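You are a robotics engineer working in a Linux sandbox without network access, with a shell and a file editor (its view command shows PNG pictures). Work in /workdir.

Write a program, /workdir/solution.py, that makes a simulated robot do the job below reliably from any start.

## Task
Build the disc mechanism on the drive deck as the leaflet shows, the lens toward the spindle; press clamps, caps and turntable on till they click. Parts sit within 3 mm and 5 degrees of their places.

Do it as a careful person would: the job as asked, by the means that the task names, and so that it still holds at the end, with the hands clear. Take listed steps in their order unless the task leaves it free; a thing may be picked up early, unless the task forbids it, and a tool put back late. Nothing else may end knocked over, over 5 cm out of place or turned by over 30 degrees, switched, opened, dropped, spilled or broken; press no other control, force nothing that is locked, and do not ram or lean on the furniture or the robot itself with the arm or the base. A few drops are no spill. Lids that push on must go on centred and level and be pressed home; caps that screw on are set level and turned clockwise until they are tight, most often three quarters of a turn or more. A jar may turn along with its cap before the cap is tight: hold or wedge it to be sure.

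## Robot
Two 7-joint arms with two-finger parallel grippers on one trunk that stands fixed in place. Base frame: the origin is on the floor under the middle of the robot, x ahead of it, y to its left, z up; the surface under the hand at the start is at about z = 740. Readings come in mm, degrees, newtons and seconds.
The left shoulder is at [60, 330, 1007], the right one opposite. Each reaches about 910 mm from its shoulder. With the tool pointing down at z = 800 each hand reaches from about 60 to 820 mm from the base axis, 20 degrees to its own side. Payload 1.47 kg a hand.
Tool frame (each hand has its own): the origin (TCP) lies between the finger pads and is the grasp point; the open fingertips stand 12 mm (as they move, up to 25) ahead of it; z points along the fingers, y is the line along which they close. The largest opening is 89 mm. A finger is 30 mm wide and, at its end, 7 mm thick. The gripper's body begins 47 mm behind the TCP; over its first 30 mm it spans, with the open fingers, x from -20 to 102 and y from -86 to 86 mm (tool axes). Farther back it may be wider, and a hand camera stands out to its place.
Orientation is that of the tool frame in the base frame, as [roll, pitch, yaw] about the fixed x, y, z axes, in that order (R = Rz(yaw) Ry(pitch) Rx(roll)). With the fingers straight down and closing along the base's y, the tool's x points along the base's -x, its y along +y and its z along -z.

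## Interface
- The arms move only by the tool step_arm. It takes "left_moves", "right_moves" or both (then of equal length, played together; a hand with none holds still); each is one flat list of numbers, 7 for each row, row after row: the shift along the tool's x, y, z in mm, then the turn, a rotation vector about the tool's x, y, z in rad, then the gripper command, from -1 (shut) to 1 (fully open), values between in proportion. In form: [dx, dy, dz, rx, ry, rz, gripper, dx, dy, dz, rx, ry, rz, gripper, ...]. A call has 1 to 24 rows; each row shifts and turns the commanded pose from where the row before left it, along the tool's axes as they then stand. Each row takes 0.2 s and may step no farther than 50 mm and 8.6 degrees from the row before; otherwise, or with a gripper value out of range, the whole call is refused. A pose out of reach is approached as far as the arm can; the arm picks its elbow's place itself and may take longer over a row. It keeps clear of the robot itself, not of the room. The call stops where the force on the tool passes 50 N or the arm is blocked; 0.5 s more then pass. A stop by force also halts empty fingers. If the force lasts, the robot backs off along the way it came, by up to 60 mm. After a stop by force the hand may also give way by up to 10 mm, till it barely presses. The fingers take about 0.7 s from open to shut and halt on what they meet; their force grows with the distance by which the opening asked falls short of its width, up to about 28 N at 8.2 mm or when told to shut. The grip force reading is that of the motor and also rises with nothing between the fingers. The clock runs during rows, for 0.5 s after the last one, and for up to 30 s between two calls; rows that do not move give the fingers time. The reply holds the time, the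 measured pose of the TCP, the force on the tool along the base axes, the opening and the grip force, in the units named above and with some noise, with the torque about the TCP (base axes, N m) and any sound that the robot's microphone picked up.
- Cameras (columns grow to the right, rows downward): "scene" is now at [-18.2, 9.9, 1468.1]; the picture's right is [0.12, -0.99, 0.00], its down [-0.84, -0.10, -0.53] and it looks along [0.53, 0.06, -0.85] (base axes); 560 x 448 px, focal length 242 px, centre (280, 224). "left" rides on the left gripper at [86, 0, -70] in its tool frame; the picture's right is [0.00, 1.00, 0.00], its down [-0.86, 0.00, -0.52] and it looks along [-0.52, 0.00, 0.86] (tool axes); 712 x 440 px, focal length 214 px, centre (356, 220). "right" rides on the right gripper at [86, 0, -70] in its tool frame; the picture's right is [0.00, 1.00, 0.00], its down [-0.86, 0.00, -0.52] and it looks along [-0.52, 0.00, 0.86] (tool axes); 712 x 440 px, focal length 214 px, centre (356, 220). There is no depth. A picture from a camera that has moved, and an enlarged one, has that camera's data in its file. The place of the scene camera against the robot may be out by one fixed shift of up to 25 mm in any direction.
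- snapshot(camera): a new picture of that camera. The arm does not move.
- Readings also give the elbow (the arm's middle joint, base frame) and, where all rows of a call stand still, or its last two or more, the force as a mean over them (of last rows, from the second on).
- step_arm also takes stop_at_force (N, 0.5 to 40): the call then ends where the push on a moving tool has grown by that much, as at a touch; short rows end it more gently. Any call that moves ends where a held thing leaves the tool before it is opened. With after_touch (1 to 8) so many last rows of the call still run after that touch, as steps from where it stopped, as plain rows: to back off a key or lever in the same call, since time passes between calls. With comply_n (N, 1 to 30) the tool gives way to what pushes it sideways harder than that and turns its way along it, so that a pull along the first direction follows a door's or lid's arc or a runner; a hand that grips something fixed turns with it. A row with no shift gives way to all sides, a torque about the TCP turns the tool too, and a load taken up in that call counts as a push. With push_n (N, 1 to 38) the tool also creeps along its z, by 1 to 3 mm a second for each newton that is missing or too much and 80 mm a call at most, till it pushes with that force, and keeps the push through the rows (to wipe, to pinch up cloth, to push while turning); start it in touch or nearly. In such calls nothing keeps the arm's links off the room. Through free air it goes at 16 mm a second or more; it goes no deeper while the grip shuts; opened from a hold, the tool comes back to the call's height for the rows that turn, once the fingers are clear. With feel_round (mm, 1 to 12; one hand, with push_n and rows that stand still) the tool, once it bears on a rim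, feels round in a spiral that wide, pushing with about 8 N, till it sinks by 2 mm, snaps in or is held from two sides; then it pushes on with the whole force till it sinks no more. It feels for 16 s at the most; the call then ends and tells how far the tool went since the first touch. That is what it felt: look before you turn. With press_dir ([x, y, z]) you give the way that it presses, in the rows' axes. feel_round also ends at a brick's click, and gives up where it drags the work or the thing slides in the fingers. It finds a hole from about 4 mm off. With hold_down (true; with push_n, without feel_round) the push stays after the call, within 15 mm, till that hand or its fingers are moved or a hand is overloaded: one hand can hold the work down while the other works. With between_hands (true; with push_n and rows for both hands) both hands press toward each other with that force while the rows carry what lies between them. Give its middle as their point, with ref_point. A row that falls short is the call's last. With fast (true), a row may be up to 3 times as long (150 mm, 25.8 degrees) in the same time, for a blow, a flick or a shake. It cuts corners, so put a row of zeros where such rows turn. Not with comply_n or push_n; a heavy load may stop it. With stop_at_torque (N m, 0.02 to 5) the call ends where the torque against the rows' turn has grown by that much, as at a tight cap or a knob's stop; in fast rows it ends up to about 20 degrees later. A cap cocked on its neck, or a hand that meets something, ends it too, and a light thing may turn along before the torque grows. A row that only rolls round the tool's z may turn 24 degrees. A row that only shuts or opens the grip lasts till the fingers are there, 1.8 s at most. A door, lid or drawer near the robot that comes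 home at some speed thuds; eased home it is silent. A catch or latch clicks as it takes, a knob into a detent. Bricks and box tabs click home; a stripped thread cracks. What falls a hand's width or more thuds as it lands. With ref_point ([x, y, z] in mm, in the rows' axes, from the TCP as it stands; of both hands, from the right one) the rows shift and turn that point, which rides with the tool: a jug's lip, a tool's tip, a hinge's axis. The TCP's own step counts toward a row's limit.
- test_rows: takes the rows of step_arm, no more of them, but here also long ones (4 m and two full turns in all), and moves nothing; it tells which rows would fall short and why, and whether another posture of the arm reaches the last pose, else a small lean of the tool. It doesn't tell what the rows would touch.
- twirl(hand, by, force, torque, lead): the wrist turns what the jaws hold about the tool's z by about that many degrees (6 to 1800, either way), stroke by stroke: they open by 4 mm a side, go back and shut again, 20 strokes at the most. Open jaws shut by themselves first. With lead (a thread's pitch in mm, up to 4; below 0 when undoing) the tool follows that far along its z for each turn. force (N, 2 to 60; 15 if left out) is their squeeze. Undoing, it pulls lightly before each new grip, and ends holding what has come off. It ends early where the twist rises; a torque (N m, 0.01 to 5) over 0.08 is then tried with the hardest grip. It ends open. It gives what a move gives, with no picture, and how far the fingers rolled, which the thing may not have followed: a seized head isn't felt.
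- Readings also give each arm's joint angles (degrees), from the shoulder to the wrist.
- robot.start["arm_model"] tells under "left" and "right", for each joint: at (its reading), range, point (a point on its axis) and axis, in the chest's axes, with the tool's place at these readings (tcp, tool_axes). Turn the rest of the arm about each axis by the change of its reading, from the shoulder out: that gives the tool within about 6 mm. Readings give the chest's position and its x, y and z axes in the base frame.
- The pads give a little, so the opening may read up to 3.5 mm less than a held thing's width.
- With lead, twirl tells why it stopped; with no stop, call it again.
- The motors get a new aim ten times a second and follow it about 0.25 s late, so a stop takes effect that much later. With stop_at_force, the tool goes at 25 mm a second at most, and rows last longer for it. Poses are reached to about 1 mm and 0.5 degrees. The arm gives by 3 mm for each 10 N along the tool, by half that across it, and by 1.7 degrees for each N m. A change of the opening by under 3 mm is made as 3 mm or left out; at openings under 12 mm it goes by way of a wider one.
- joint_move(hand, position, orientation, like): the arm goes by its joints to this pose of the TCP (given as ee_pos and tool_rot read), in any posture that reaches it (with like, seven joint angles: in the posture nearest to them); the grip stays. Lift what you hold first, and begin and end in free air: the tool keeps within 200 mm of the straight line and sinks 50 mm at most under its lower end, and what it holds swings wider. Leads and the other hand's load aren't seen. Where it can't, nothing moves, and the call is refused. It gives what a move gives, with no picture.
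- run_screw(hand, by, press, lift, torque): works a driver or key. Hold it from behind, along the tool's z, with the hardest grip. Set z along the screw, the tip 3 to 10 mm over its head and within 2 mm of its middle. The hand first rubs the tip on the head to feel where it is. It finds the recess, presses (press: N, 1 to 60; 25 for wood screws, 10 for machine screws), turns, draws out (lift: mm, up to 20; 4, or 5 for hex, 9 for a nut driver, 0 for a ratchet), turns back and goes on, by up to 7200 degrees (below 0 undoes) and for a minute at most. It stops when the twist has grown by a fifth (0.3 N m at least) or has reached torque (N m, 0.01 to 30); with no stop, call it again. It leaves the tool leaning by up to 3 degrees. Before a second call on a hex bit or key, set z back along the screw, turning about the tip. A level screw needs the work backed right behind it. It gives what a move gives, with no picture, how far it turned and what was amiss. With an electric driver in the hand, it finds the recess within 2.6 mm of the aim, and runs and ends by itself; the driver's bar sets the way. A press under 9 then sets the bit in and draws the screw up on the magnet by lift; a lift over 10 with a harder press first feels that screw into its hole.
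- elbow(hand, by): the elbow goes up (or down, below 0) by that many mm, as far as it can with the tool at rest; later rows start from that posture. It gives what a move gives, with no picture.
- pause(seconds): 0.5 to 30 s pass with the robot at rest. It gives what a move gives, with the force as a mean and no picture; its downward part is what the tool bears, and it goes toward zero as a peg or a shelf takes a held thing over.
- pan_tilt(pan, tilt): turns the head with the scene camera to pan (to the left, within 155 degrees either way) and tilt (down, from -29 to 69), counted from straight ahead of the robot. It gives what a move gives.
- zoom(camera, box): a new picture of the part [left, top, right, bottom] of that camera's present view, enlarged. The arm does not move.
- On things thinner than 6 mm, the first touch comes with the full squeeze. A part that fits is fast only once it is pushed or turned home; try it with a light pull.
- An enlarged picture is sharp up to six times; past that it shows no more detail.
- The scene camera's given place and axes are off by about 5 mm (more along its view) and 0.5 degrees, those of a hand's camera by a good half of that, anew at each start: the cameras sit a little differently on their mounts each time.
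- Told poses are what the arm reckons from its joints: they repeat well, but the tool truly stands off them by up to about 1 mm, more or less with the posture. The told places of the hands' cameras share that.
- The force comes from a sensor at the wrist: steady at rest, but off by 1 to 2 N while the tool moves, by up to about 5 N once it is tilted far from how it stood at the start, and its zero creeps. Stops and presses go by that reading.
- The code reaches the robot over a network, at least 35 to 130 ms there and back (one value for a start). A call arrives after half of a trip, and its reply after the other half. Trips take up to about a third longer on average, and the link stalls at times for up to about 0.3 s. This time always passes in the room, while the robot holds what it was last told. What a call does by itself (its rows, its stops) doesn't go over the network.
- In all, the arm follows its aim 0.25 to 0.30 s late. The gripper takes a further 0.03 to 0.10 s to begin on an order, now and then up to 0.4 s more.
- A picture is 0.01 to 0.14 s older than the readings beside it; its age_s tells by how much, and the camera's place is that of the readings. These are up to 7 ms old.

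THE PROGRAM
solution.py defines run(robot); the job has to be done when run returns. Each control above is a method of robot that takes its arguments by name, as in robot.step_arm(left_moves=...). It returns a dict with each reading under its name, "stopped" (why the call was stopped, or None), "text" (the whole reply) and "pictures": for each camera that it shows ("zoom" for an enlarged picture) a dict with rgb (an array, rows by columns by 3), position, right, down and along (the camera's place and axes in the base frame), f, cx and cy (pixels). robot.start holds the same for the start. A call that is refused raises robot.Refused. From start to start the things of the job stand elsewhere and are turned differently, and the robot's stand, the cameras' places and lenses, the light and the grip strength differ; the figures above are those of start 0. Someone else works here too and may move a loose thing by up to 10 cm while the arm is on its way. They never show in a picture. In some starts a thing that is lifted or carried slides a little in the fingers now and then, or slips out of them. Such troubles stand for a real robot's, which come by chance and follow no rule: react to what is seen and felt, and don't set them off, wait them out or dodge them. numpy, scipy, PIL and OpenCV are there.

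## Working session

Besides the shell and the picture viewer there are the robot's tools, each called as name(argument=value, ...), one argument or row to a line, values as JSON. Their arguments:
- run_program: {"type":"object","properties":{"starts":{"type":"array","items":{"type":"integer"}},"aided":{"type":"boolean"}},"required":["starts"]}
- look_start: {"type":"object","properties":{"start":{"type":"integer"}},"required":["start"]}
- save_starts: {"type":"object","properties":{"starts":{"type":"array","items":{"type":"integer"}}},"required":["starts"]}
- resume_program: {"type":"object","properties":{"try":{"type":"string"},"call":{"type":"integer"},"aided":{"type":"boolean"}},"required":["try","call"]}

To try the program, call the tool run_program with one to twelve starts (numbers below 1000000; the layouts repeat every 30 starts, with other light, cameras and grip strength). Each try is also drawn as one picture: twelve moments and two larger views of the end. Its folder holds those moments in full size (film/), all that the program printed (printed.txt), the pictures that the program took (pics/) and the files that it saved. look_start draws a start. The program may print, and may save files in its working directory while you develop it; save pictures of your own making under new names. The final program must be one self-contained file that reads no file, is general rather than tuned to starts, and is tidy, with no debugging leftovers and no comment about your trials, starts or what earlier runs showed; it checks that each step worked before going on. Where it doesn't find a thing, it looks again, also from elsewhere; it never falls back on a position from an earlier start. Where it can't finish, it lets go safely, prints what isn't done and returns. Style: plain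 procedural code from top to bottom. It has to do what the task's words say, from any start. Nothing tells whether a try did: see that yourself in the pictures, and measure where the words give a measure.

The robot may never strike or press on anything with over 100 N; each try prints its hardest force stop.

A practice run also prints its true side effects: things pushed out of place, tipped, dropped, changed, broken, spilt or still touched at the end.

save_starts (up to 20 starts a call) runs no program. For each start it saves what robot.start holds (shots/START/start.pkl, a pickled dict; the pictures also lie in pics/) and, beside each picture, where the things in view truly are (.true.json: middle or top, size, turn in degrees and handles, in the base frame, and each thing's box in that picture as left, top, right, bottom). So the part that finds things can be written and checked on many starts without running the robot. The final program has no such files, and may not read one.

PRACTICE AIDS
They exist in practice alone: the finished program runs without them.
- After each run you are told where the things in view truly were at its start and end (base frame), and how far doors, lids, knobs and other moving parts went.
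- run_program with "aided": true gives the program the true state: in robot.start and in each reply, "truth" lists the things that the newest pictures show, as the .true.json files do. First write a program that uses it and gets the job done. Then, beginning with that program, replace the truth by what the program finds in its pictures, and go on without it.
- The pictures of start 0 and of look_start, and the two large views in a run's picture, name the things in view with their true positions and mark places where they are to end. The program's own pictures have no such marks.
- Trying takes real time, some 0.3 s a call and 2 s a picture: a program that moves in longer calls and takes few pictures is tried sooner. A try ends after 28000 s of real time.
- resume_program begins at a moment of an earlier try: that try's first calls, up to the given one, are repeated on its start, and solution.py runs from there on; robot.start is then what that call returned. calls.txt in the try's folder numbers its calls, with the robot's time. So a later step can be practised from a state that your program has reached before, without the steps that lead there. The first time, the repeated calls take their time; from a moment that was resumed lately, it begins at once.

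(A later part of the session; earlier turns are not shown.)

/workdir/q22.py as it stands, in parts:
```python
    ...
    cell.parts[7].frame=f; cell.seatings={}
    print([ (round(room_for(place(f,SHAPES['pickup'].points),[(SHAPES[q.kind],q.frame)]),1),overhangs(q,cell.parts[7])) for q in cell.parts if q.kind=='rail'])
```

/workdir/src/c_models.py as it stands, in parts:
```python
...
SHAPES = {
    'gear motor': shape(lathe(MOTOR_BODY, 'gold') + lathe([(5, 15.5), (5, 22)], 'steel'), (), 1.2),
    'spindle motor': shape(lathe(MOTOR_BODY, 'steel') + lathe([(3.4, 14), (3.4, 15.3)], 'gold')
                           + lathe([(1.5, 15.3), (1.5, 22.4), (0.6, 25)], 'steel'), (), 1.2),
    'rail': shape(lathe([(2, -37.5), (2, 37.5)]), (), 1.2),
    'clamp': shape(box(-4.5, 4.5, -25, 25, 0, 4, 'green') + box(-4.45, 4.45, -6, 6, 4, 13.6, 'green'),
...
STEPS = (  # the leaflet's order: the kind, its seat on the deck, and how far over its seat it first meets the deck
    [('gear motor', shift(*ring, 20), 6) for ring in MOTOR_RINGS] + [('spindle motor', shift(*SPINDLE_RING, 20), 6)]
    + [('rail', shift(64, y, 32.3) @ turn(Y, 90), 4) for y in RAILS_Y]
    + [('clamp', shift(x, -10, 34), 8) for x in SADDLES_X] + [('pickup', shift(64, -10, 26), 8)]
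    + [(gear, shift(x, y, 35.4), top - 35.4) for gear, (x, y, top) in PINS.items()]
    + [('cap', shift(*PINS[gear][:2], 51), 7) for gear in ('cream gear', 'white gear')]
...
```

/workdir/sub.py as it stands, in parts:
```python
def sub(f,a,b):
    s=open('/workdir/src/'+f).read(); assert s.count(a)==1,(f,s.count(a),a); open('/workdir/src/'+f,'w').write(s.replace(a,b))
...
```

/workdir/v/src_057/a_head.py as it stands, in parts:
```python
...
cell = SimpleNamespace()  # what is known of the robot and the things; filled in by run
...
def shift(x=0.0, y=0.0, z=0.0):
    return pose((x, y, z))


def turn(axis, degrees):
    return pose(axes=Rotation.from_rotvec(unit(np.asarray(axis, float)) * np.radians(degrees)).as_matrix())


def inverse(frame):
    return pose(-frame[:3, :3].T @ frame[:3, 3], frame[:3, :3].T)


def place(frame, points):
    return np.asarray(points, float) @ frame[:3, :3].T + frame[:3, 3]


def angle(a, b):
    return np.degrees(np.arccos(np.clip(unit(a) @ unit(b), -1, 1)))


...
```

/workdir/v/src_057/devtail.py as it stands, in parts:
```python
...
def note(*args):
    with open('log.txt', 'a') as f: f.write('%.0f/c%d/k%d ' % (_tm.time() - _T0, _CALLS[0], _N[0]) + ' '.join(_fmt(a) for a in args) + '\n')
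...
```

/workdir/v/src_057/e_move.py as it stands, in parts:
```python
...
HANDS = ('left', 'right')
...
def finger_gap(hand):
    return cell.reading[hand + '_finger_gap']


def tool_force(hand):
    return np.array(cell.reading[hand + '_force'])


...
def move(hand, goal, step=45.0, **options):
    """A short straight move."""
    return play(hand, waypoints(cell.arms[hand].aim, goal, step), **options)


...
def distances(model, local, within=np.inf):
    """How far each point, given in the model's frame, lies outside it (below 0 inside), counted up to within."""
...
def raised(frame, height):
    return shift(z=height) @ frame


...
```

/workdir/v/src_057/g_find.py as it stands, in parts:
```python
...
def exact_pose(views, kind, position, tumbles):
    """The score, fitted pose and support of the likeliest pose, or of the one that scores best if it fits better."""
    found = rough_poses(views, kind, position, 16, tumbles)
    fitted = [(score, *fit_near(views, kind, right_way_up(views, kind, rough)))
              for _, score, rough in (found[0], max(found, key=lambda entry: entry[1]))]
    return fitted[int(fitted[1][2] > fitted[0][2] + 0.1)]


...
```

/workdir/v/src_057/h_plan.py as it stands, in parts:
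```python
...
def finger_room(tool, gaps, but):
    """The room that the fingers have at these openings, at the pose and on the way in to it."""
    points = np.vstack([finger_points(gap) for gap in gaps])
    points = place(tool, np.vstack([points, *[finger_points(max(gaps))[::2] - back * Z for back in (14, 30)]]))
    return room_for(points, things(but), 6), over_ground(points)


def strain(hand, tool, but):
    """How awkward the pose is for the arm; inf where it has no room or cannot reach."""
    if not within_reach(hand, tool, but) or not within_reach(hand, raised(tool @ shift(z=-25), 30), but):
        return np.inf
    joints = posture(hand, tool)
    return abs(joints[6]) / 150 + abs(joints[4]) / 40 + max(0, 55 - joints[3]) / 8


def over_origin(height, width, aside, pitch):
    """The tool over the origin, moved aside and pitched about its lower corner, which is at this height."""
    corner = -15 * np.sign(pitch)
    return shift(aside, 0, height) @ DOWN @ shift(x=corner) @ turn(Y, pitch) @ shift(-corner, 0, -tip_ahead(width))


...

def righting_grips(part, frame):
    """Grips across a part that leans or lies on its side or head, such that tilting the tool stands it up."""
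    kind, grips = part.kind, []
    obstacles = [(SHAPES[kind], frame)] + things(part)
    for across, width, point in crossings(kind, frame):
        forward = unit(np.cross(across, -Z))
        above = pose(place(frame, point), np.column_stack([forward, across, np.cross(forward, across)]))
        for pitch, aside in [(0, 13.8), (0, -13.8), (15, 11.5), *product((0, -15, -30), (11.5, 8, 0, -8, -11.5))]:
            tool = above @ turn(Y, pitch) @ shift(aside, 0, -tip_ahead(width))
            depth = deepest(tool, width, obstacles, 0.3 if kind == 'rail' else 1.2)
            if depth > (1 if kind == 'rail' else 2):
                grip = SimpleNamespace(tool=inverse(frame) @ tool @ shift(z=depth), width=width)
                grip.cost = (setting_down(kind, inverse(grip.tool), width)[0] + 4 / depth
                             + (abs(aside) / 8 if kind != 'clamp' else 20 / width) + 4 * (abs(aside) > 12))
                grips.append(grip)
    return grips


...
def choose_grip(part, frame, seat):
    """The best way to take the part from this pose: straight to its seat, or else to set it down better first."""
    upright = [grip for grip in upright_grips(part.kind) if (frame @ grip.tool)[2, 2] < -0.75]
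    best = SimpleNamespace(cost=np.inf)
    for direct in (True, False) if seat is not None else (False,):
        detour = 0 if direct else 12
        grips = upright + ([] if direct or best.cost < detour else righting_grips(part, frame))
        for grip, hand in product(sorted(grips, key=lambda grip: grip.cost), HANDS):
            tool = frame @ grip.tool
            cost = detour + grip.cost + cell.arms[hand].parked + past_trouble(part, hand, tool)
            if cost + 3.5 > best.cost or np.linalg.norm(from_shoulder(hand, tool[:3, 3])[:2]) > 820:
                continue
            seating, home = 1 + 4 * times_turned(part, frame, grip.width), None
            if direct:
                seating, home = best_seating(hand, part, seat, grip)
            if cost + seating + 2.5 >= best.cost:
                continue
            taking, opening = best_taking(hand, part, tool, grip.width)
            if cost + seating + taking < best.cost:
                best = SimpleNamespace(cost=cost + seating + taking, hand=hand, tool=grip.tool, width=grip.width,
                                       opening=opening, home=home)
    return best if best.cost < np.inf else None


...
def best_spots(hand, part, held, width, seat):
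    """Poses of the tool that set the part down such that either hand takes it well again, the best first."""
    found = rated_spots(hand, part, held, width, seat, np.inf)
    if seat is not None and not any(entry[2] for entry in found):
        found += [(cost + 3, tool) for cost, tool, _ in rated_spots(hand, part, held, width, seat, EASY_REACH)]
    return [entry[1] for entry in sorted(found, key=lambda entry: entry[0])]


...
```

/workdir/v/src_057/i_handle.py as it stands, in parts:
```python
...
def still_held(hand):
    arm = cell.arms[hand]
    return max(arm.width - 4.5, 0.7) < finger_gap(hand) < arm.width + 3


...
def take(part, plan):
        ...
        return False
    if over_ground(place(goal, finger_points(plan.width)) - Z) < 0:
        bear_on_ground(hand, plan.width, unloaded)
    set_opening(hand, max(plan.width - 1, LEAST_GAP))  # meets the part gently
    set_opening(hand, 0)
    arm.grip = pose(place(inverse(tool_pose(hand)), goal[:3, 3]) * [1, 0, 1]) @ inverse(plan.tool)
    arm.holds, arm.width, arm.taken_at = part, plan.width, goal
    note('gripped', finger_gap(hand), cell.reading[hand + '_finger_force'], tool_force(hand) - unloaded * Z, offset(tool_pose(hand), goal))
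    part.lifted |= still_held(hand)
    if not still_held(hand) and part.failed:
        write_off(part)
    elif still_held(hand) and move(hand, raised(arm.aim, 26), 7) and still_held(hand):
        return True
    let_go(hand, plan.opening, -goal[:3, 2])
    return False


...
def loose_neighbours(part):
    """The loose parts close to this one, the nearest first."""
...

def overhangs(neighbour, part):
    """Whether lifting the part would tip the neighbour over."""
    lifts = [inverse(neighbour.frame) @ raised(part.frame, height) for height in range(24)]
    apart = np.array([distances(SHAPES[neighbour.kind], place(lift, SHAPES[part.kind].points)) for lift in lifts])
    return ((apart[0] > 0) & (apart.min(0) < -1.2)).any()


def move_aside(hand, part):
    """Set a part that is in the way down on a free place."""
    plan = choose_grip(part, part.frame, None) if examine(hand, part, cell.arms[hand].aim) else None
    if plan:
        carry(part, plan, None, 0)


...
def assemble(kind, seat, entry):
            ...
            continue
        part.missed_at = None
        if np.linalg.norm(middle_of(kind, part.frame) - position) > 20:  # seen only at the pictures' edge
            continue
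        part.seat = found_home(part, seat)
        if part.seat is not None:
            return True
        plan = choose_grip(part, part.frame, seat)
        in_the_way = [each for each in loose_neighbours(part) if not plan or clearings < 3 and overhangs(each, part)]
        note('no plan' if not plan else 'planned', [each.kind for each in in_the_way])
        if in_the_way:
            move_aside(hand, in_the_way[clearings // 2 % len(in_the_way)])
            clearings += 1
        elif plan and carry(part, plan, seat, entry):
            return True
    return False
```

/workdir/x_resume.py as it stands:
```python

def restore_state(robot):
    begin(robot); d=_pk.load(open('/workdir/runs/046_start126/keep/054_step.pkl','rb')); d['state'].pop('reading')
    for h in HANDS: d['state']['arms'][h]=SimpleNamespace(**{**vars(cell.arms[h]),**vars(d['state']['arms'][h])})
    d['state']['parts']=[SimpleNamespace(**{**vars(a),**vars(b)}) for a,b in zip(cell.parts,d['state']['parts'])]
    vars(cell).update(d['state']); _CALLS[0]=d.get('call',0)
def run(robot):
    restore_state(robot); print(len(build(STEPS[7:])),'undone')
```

```bash
cd /workdir && export OMP_NUM_THREADS=1 OPENBLAS_NUM_THREADS=1 && python3 - <<'E'
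from sub import sub,redo
s=open('src/i_handle.py').read()
i=s.index('def overhangs'); j=s.index('def move_aside')
open('src/i_handle.py','w').write(s[:i]+s[j:])
sub('i_handle.py',"""        in_the_way = [each for each in loose_neighbours(part) if not plan or clearings < 3 and overhangs(each, part)]
""","""        in_the_way = [each for each in loose_neighbours(part)
                      if not plan or clearings < 3 and overhangs(each, kind, part.frame)]
""")
sub('h_plan.py',"def righting_grips(part, frame):",'''def overhangs(neighbour, kind, frame):
    """Whether such a part, lifted from this pose, would catch under the neighbour."""
    lifts = [inverse(neighbour.frame) @ raised(frame, height) for height in range(24)]
    apart = np.array([distances(SHAPES[neighbour.kind], place(lift, SHAPES[kind].points)) for lift in lifts])
    return ((apart[0] > 0) & (apart.min(0) < -1.2)).any()


def way_out(kind, frame):
    """The poses through which a pickup comes free that has its lower wing under a rail; else none."""
    rails = [part for part in cell.parts if part.kind == 'rail' and part.seat is not None]
    if kind != 'pickup' or frame[2, 2] < 0.8 or not any(overhangs(rail, kind, frame) for rail in rails):
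        return []
    upper = np.sign(frame[2, 1])
    lip = shift(0, -25.6 * upper, 4)
    steep = frame @ lip @ turn(X, upper * (30 - angle(frame[:3, 2], Z))) @ inverse(lip)
    return [steep @ shift(y=upper * along) for along in (2.5, 17)]


def wing_grips(frame):
    """The grips across the upper wing of a pickup that lies aslant."""
    wing = shift(y=31.5 * np.sign(frame[2, 1]))
    return [SimpleNamespace(tool=wing @ turn(Z, degrees) @ over_origin(8.8, 20, 0, 0), width=20, cost=0)
            for degrees in (90, 270)]


def righting_grips(part, frame):''')
sub('h_plan.py',"""        grips = upright + ([] if direct or best.cost < detour else righting_grips(part, frame))
""","""        if way_out(part.kind, frame):
            grips = [] if direct else wing_grips(frame)
        else:
            grips = upright + ([] if direct or best.cost < detour else righting_grips(part, frame))
""")
sub('i_handle.py',"""    part.lifted |= still_held(hand)
""","""    part.lifted |= still_held(hand)
    for frame in way_out(part.kind, part.frame):
        move(hand, frame @ inverse(arm.grip), 2, stop_at_force=12)
        note('drawn', tool_force(hand), finger_gap(hand))
""")
E
cat >> q22.py <<'E'
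    sc,f,su=exact_pose(vs,'pickup',p,1200); part=cell.parts[7]; part.frame=f
    print([(inverse(cell.deck)@w)[:3,2:].round(2).T.tolist() for w in way_out('pickup',f)])
    for g in wing_grips(f): print(np.round(finger_room(f@g.tool,(20,25),part),1),[round(strain(h,f@g.tool,part),1) for h in HANDS])
    pl=choose_grip(part,f,STEPS[7][1]); print(pl and (pl.hand,pl.cost,pl.opening))
    if pl: print(len(best_spots(pl.hand,part,inverse(pl.tool),20,STEPS[7][1])))
E
sed -i "s/overhangs(q,cell.parts\[7\])/overhangs(q,'pickup',f)/" q22.py; python3 q22.py
```

```text
[ 0.52  1.51 -1.06 -0.   -0.01 -0.01] 0.6067789366954448
found [ 73.8 -13.   22.7] [0.03 0.24 0.97] -4 [8.07 0.64] rests True taken False like 0.88
guided [ 73.9 -11.9  22.6] [0.02 0.19 0.98] -4 [0.54] rests True taken False like 0.89
[(np.float64(-0.4), np.True_), (np.float64(-0.0), np.False_)]
[[[0.05, 0.5, 0.87], [73.83, -13.58, 30.97]], [[0.05, 0.5, 0.87], [72.96, -26.11, 38.21]]]
[ 1.1 15.9] [np.float64(0.6), np.float64(0.7)]
[ 1.1 15.9] [np.float64(1.3), np.float64(1.2)]
('right', np.float64(23.89732954691833), 25)
3
```

```bash
cd /workdir && ls && diff -r src v/src_057; cat resume.py; cat build.py
```

```text
brief.sh
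build.py
crop.py
devutil.py
e1.py
endcheck.py
exstat.py
inhand.py
lint.py
mont.py
o1.txt
o2.txt
pics
plotlay.py
q1.py
q10.py
q11.py
q12.py
q13.py
q14.py
q15.py
q16.py
q17.py
q18.py
q19.py
q2.py
q20.py
q21.py
q22.py
q3.py
q4.py
q5.py
q6.py
q7.py
q8.py
q9.py
resume.py
resume2.py
runs
shots
solution.py
src
start0
step.py
sub.py
summ.py
synth.py
t10.py
t11.py
t12.py
t13.py
t14.py
t15.py
t16.py
t17.py
t18.py
t19.py
t2.py
t20.py
t21.py
t22.py
t23.py
t24.py
t25.py
t26.py
t27.py
t28.py
t3.py
t4.py
t5.py
t6.py
t7.py
t8.py
t9.py
t_bundle.py
t_ortho.py
truth.py
unused.py
v
x1.py
x2.py
x3.py
x_drop.py
x_feel.py
x_grip.py
x_rail.py
x_resume.py
diff -r src/c_models.py v/src_057/c_models.py
89c89
<     'pickup': [(52, 3, (0, 180)), (30, 12.5, (0, 180)), (28, 9.5, (90, 270))],
---
>     'pickup': [(30, 13, (0, 180)), (28, 9.5, (90, 270))],
diff -r src/h_plan.py v/src_057/h_plan.py
78,102d77
< def overhangs(neighbour, kind, frame):
<     """Whether such a part, lifted from this pose, would catch under the neighbour."""
<     lifts = [inverse(neighbour.frame) @ raised(frame, height) for height in range(24)]
<     apart = np.array([distances(SHAPES[neighbour.kind], place(lift, SHAPES[kind].points)) for lift in lifts])
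<     return ((apart[0] > 0) & (apart.min(0) < -1.2)).any()
< 
< 
< def way_out(kind, frame):
<     """The poses through which a pickup comes free that has its lower wing under a rail; else none."""
<     rails = [part for part in cell.parts if part.kind == 'rail' and part.seat is not None]
<     if kind != 'pickup' or frame[2, 2] < 0.8 or not any(overhangs(rail, kind, frame) for rail in rails):
<         return []
<     upper = np.sign(frame[2, 1])
<     lip = shift(0, -25.6 * upper, 4)
<     steep = frame @ lip @ turn(X, upper * (30 - angle(frame[:3, 2], Z))) @ inverse(lip)
<     return [steep @ shift(y=upper * along) for along in (2.5, 17)]
< 
< 
< def wing_grips(frame):
<     """The grips across the upper wing of a pickup that lies aslant."""
<     wing = shift(y=31.5 * np.sign(frame[2, 1]))
<     return [SimpleNamespace(tool=wing @ turn(Z, degrees) @ over_origin(8.8, 20, 0, 0), width=20, cost=0)
<             for degrees in (90, 270)]
< 
< 
202,205c177
<         if way_out(part.kind, frame):
<             grips = [] if direct else wing_grips(frame)
<         else:
<             grips = upright + ([] if direct or best.cost < detour else righting_grips(part, frame))
---
>         grips = upright + ([] if direct or best.cost < detour else righting_grips(part, frame))
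diff -r src/i_handle.py v/src_057/i_handle.py
84,86d83
<     for frame in way_out(part.kind, part.frame):
<         move(hand, frame @ inverse(arm.grip), 2, stop_at_force=12)
<         note('drawn', tool_force(hand), finger_gap(hand))
309a307,313
> def overhangs(neighbour, part):
>     """Whether lifting the part would tip the neighbour over."""
>     lifts = [inverse(neighbour.frame) @ raised(part.frame, height) for height in range(24)]
>     apart = np.array([distances(SHAPES[neighbour.kind], place(lift, SHAPES[part.kind].points)) for lift in lifts])
>     return ((apart[0] > 0) & (apart.min(0) < -1.2)).any()
> 
> 
352,353c356
<         in_the_way = [each for each in loose_neighbours(part)
<                       if not plan or clearings < 3 and overhangs(each, kind, part.frame)]
---
>         in_the_way = [each for each in loose_neighbours(part) if not plan or clearings < 3 and overhangs(each, part)]
"""resume.py RUN START STEPINDEX [extra.py]: build a solution that continues from the kept state before that step"""
import sys,subprocess
from devutil import *
n,s,i=map(int,sys.argv[1:4])
for f in keeps(n,s,'step'):
    d=pickle.load(open(f,'rb'))
    if sum(p.seat is not None for p in d['state']['parts'])==i: break
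else: raise SystemExit('no such step')
open('x_resume.py','w').write(f'''
def restore_state(robot):
    begin(robot); d=_pk.load(open({f!r},'rb')); d['state'].pop('reading')
    for h in HANDS: d['state']['arms'][h]=SimpleNamespace(**{{**vars(cell.arms[h]),**vars(d['state']['arms'][h])}})
    d['state']['parts']=[SimpleNamespace(**{{**vars(a),**vars(b)}}) for a,b in zip(cell.parts,d['state']['parts'])]
    vars(cell).update(d['state']); _CALLS[0]=d.get('call',0)
def run(robot):
    restore_state(robot); print(len(build(STEPS[{i}:{os.environ.get('END','')}])),'undone')
''')
subprocess.run(['python3','build.py','dev','x_resume.py']+sys.argv[4:]); print('try',os.path.basename(rdir(n,s)),'call',d.get('call'))
"""build.py [dev|final]: concatenate src into solution.py. note()/keep() lines are dev-only."""
import glob,sys,re
mode=sys.argv[1] if len(sys.argv)>1 else 'dev'
s=''.join(open(f).read() for f in sorted(glob.glob('/workdir/src/[a-z]_*.py')))
if mode=='dev':
    s+=open('/workdir/src/devtail.py').read()
    for extra in sys.argv[2:]: s+='\n'+open(extra).read()
else:
    s=''.join(l for l in s.splitlines(True) if not re.match(r'\s*(note|keep)\(',l))
open('/workdir/solution.py','w').write(s)
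compile(s,'solution.py','exec')
```

```bash
cd /workdir && wc -l src/*.py
```

```text
    80 src/a_head.py
   105 src/b_shape.py
   143 src/c_models.py
   149 src/d_fit.py
    38 src/devtail.py
   337 src/e_move.py
    50 src/explib.py
   260 src/f_look.py
   412 src/g_find.py
   277 src/h_plan.py
   362 src/i_handle.py
   122 src/z_run.py
  2335 total
```

```bash
cd /workdir && cat src/i_handle.py
```

```text
# ---------------------------------------------------------------- handling the parts

SLIDES = [(0, 0, 0), (0, 4, 0), (0, 8, 0), (0, -4, 0), (4, 0, 0), (-4, 0, 0), (8, 0, 0), (-8, 0, 0),
          (0, 0, 12), (0, 0, -12), (0, 0, 25), (0, 0, -25)]  # how a part may have moved in the fingers: x, z and pitch


def still_held(hand):
    arm = cell.arms[hand]
    return max(arm.width - 4.5, 0.7) < finger_gap(hand) < arm.width + 3


def feel_round(hand):
    """Push straight down, feeling round for the seat, and ease off again."""
    arm = cell.arms[hand]
    play(hand, [arm.aim] * 5, push_n=12, press_dir=(-arm.aim[2, :3]).tolist(), feel_round=4)
    reached = tool_pose(hand)
    arm.aim = raised(reached, -GIVE * tool_force(hand)[2])
    move(hand, reached)


def press(hand, most):
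    """Press straight down, harder and harder up to this force or till it clicks, and ease off again."""
    arm, start = cell.arms[hand], tool_pose(hand)
    for _ in range(14):
        force = tool_force(hand)
        if cell.clicked or force[2] > most - 1 or np.linalg.norm(offset(tool_pose(hand), start)[:3]) > 5:
            break
        play(hand, [pose(GIVE * np.r_[force[:2] / 2, -min(7, most - force[2])]) @ arm.aim] * 2)
        note('pressing', offset(tool_pose(hand), start), tool_force(hand))
    note('pressed', most, tool_pose(hand)[2, 3], tool_force(hand), cell.clicked)
    move(hand, tool_pose(hand))


def let_go(hand, gap, back):
    """Open the fingers and draw them away along this direction."""
    arm = cell.arms[hand]
    set_opening(hand, gap)
    arm.holds = None
    move(hand, pose(32 * back) @ arm.aim, 10)
    arm.aim = tool_pose(hand)


def bear_on_ground(hand, width, unloaded):
    """Set the open fingertips on the ground, to get as much as can be of a low part between them."""
    arm = cell.arms[hand]
    move(hand, arm.aim @ shift(z=max(0, tip_ahead(width) - tip_ahead(arm.opening))))
    for _ in range(8):
        if tool_force(hand)[2] - unloaded < (5 if width == RAIL_WIDTH else 1):
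            move(hand, arm.aim @ shift(z=0.8))
    note('bearing', tool_force(hand)[2] - unloaded, offset(arm.aim, tool_pose(hand)))


def take(part, plan):
    """Come down on the part, grip it and lift it. Tells whether it is in the fingers."""
    hand, arm, model = plan.hand, cell.arms[plan.hand], SHAPES[part.kind]
    set_opening(hand, plan.opening)
    if not travel(hand, part.frame @ plan.tool @ shift(z=-30)):
        note('no way to the part')
        return False
    hold_still()
    view = look(hand, middle_of(part.kind, part.frame), model.radius + 8)
    frame, support = fit([view], model, part.frame, FROM_NEAR, (part.frame, firmness((1.5, 1.5, 0.05), 0.3)))
    note('last look', support, offset(frame, part.frame))
    keep('last', [view], kind=part.kind, frame=frame)
    if support < 0.3 - 0.04 * len(part.failed):
        return False
    part.frame = pose(frame[:3, 3], part.frame[:3, :3])
    goal = part.frame @ plan.tool
    settle(hand, goal @ shift(z=-20))
    unloaded = tool_force(hand)[2]
    creep(hand, arm.aim @ shift(z=20), 4)
    note('down', offset(tool_pose(hand), goal), tool_force(hand))
    if place(inverse(tool_pose(hand)), goal[:3, 3])[2] > 1.8:
        move(hand, arm.aim @ shift(z=-30))
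        return False
    if over_ground(place(goal, finger_points(plan.width)) - Z) < 0:
        bear_on_ground(hand, plan.width, unloaded)
    set_opening(hand, max(plan.width - 1, LEAST_GAP))  # meets the part gently
    set_opening(hand, 0)
    arm.grip = pose(place(inverse(tool_pose(hand)), goal[:3, 3]) * [1, 0, 1]) @ inverse(plan.tool)
    arm.holds, arm.width, arm.taken_at = part, plan.width, goal
    note('gripped', finger_gap(hand), cell.reading[hand + '_finger_force'], tool_force(hand) - unloaded * Z, offset(tool_pose(hand), goal))
    part.lifted |= still_held(hand)
    for frame in way_out(part.kind, part.frame):
        move(hand, frame @ inverse(arm.grip), 2, stop_at_force=12)
        note('drawn', tool_force(hand), finger_gap(hand))
    if not still_held(hand) and part.failed:
        write_off(part)
    elif still_held(hand) and move(hand, raised(arm.aim, 26), 7) and still_held(hand):
        return True
    let_go(hand, plan.opening, -goal[:3, 2])
    return False


def set_down(hand, part, tools):
    """Set the held part down from one of these tool poses, or else where it was taken. Tells whether one worked."""
    arm = cell.arms[hand]
    for tool in tools[:4] + [arm.taken_at]:
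        note('set down', tool, posture(hand, tool))
        if travel(hand, raised(tool, 15)):
            move(hand, raised(tool, -3), 3, stop_at_force=3)
            note('touch', offset(tool_pose(hand), tool), tool_force(hand))
        if not still_held(hand) or np.linalg.norm(offset(tool_pose(hand), tool)[:3]) < 8:
            break
    else:
        move(hand, raised(arm.aim, TABLE_Z - arm.aim[2, 3]), 5, stop_at_force=3)
    move(hand, raised(arm.aim, 0.7))
    part.frame = landed(part.kind, tool_pose(hand) @ arm.grip)
    let_go(hand, drop_gap(arm.width), Z)
    return tool is not arm.taken_at


def sight_rail(hand, part):
    """Measure how far a pinched rail stands out toward the camera; its grooves centre it sideways."""
    arm = cell.arms[hand]
    near = int(arm.grip[0, 2] > 0)
    if place(arm.grip, RAIL_ENDS[near])[0] > 26:
        off, plain = rail_ends(look(hand, part.frame[:3, 3], 55), part.frame)
        note('rail end', off[near], plain[near])
        if plain[near] > 0.4 and abs(off[near, 2]) < 9:
            arm.grip, part.frame = arm.grip @ shift(z=off[near, 2]), part.frame @ shift(z=off[near, 2])


def sight_in_hand(hand, part):
    """Measure how the part sits in the fingers, where it may have slid. Tells whether it was made out."""
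    arm, model, tool = cell.arms[hand], SHAPES[part.kind], tool_pose(hand)
    part.frame = tool @ arm.grip
    if part.kind == 'rail':  # too thin and shiny for a fit of its edges
        sight_rail(hand, part)
        return True
    view = look(hand, middle_of(part.kind, part.frame), model.radius + 12)
    pad = shift(z=tip_ahead(arm.width) - 4)
    found = []
    for x, z, pitch in SLIDES:
        guess = tool @ shift(x, 0, z) @ pad @ turn(Y, pitch) @ inverse(pad) @ arm.grip
        frame, support = fit([view], model, guess, known=(guess, firmness((2, 0.5, 0.5), (0.1, 2, 0.1), tool[:3, :3])))
        found.append((frame, support - 0.08 * bool(found)))
    frame, support = max(found, key=lambda entry: entry[1])
    note('in hand', [found[0][1], support], offset(inverse(tool) @ frame, arm.grip))
    keep('held', [view], kind=part.kind, frame=frame)
    if support > 0.2:
        arm.grip, part.frame = inverse(tool) @ frame, frame
    return support > 0.2


def sight_deck(hand, point):
    """Look at the deck, closest round the point, and follow its drift. Gives the views and its pose there, or None."""
    middle = place(cell.deck, 20 * Z)
    views = [look(hand, point, 55), look(hand, middle, 125)]
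    deck, support = deck_in_views(views, cell.deck)
    if support < 0.55:
        guesses = [cell.deck @ turn(Z, degrees) for degrees in range(-5, 6)]
        rough = best_slide([charted(views[1], middle, 190, 0.8)], DECK, guesses, 20)[1]
        deck, support = max((deck, support), deck_in_views(views, rough), key=lambda entry: entry[1])
    note('deck', support, offset(deck, cell.deck))
    keep('deck', views, deck=deck)
    cell.deck_seen = support > 0.45
    if cell.deck_seen:
        put_deck(deck)
    return views, deck if cell.deck_seen else None


def line_up(hand, part, home, entry):
    """Bring the held part just over its place on the deck. Gives the tool's pose with the part home, or None."""
    arm = cell.arms[hand]
    hold_still()
    if not still_held(hand) or not sight_in_hand(hand, part):
        return None
    deck = sight_deck(hand, place(cell.deck, home[:3, 3]))[1]
    if deck is None:
        return None
    held = release_pose(home, arm.width) @ inverse(arm.grip)
    if angle(held[:3, 2], -Z) > 28 or finger_room(cell.deck @ held, (arm.width,), part)[0] < -0.7:
        return None
    return deck @ held if settle(hand, raised(deck @ held, entry + 2.5)) else None


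def lower(hand, goal, entry):
    """Lower the held part onto its seat, feeling round where it stands on a rim. Tells whether it is down."""
    arm, kind = cell.arms[hand], cell.arms[hand].holds.kind

    def height():
        return tool_pose(hand)[2, 3] - goal[2, 3]

    creep(hand, raised(arm.aim, -height() - 2), min(entry + 2, 7))
    note('lowered', offset(tool_pose(hand), goal), tool_force(hand))
    if height() > (2.6 if kind in CLICKS else 1.5) and still_held(hand) and kind != 'rail':
        feel_round(hand)
        note('felt', offset(tool_pose(hand), goal))
    return height() < (2 if kind == 'rail' else 3) and np.linalg.norm(offset(tool_pose(hand), goal)[:2]) < 4.5


def sits(hand, part, home):
    """Look whether the part sits in its place on the deck, and not on top of it."""
    hold_still()
    views, deck = sight_deck(hand, place(cell.deck, home[:3, 3]))
    if deck is None:
        return False
    if part.kind == 'rail':
        return rail_lies(views[0], deck @ home)
    guesses = [raised(deck @ home, height) for height in (0, 3, 6)]
    found = [fit(views, SHAPES[part.kind], guess, FROM_NEAR, (guess, firmness(0.5, 1))) for guess in guesses]
    frame, support = found[0]
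    error = offset(frame, deck @ home)
    note('sits', [entry[1] for entry in found], error)
    keep('placed', views[:1], kind=part.kind, frame=frame)
    higher = any(share > support + 0.05 and np.linalg.norm(offset(rival, frame)[:3]) > 2 for rival, share in found)
    in_place = np.linalg.norm(error[:3]) < 2.3 and np.linalg.norm(error[3:]) < np.radians(3)
    right_way_round = part.kind != 'pickup' or likeness(views, part.kind, frame) > 0.25
    return support > 0.35 and in_place and right_way_round and not higher


def press_on_top(hand, part):
    """Press the part home with the tips of the shut fingers, harder and harder till it clicks."""
    top = place(part.frame, SHAPES[part.kind].high * Z)
    tools = [pose(top) @ turn(Z, heading(cell.arms[hand].aim) + 180 + degrees) @ over_origin(0, 0, aside, pitch)
             for aside, pitch in ((0, 0), (-14, 12)) for degrees in sorted(range(-150, 181, 30), key=abs)]
    for hand, tool in product((hand, other(hand)), tools):
        free = strain(hand, tool, part) < np.inf and finger_room(tool, (0,), part)[0] > 1
        if free and travel(hand, raised(tool, 10)):
            set_opening(hand, 0)
            settle(hand, raised(tool, 8))
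            move(hand, raised(cell.arms[hand].aim, -10), 3, stop_at_force=5)
            press(hand, 44)
            let_go(hand, 0, Z)
            return


def set_in(hand, part, home, entry):
    """Carry the held part to its place, lower it, press it if it clicks, and let go. Tells whether it sits."""
    arm = cell.arms[hand]
    if not travel(hand, raised(cell.deck @ release_pose(home, arm.width), entry + 10) @ inverse(arm.grip)):
        note('no way to the seat')
        return False
    for _ in range(3):
        goal = line_up(hand, part, home, entry)
        if goal is None:
            return False
        if lower(hand, goal, entry) or cell.clicked:
            break
        move(hand, raised(arm.aim, goal[2, 3] + entry + 10 - arm.aim[2, 3]), 5)
    else:
        return False
    if part.kind in CLICKS and still_held(hand) and not cell.clicked:
        press(hand, 18)
    in_place = still_held(hand)
    let_go(hand, release_gap(arm.width), Z)
    part.frame = cell.deck @ home
    if part.kind not in CLICKS:
        return sits(hand, part, home)
    if in_place and not cell.clicked:
        press_on_top(hand, part)
    return cell.clicked


def carry(part, plan, seat, entry):
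    """Take the part by this plan, to its seat or to a better place. Tells whether it sits."""
    hand, arm, tried = plan.hand, cell.arms[plan.hand], (plan.hand, part.frame @ plan.tool)
    note('plan', hand, plan.cost, plan.opening, plan.home is not None, part.frame @ plan.tool)
    spots = best_spots(hand, part, inverse(plan.tool), plan.width, seat) if plan.home is None else None
    if spots == [] or not take(part, plan):
        part.failed.append(tried)
        return False
    if plan.home is not None:
        if set_in(hand, part, plan.home, entry):
            part.seat = plan.home
            return True
        part.failed.append(tried)
    else:
        part.turnings.append((plan.width, angle(part.frame[:3, 2], Z)))
    if arm.holds and still_held(hand):
        if not set_down(hand, part, spots or best_spots(hand, part, arm.grip, arm.width, seat)) and spots:
            part.failed.append(tried)
    elif arm.holds:
        note('LOST', tool_pose(hand))
        print(f'The {part.kind} slipped out of the fingers; looking for it.')
        part.frame, arm.holds = landed(part.kind, tool_pose(hand) @ arm.grip), None
    if on_deck(middle_of(part.kind, part.frame) + 25 * Z) and not on_deck(middle_of(part.kind, part.frame)):
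        part.frame = raised(part.frame, 25)
    return False


def found_home(part, seat):
    """The pose in which the part, as just seen, sits in the seat, after a press if it needs one; else None."""
    hand, local = min(HANDS, key=lambda hand: cell.arms[hand].parked), inverse(cell.deck) @ part.frame
    loose, axes = 3 if part.kind in CLICKS else 1, (1, 2) if part.kind in ('clamp', 'pickup') else (2,)

    def miss(home):
        turned = max(angle(local[:3, axis], home[:3, axis]) for axis in axes)
        away = offset(local, home)
        return max(np.linalg.norm(away[:2]) / 2, away[2] / (1.4 * loose), turned / (3 * loose))

    home = min(seat_poses(part.kind, seat), key=miss)
    if part.kind not in CLICKS:
        return home if miss(home) < 1 or miss(home) < 2 and sits(hand, part, home) else None
    if miss(home) < 1 and not cell.clicked:
        press_on_top(hand, part)
    return home if miss(home) < 1 and cell.clicked else None


def loose_neighbours(part):
    """The loose parts close to this one, the nearest first."""
    def apart(neighbour):
        return room_for(place(part.frame, SHAPES[part.kind].points), [(SHAPES[neighbour.kind], neighbour.frame)], 60)

    loose = [each for each in cell.parts if each is not part and each.seat is None and each.frame is not None]
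    return sorted((each for each in loose if apart(each) < 45), key=apart)


def move_aside(hand, part):
    """Set a part that is in the way down on a free place."""
    plan = choose_grip(part, part.frame, None) if examine(hand, part, cell.arms[hand].aim) else None
    if plan:
        carry(part, plan, None, 0)


def next_part(kind):
    """The loose part of this kind to go for: one that lies on the deck, or else one that has given little trouble."""
    def rank(part):
        return (1, 0) if part.frame is None else (-int(on_deck(middle_of(kind, part.frame))), len(part.failed) // 4)
    return min((part for part in cell.parts if part.kind == kind and part.seat is None), key=rank)


def assemble(kind, seat, entry):
    """Find a part of this kind and put it in its seat, trying anew after a mishap. Tells whether it sits."""
    cell.clicked, cell.seatings, clearings = False, {}, 0
    for attempt in range(24):
        if not cell.deck_seen and not get_bearings():
            return False
        part = next_part(kind)
        if part.frame is None:
            search_for(HANDS[0], part)
        if part.frame is None:
            return False
        position, plan = middle_of(kind, part.frame), choose_grip(part, part.frame, seat)
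        hand, facing = (plan.hand, part.frame @ plan.tool) if plan else (HANDS[int(position[1] < 0)], DOWN)
        if attempt % 4 == 3:
            identify(views_round(hand, position), True)
        if part.frame is not None and not examine(hand, part, facing):
            write_off(part)
        if part.frame is None:
            part.missed_at = position if part.missed_at is None else part.missed_at
            search_for(hand, part)
            continue
        part.missed_at = None
        if np.linalg.norm(middle_of(kind, part.frame) - position) > 20:  # seen only at the pictures' edge
            continue
        part.seat = found_home(part, seat)
        if part.seat is not None:
            return True
        plan = choose_grip(part, part.frame, seat)
        in_the_way = [each for each in loose_neighbours(part)
                      if not plan or clearings < 3 and overhangs(each, kind, part.frame)]
        note('no plan' if not plan else 'planned', [each.kind for each in in_the_way])
        if in_the_way:
            move_aside(hand, in_the_way[clearings // 2 % len(in_the_way)])
            clearings += 1
        elif plan and carry(part, plan, seat, entry):
            return True
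    return False
```

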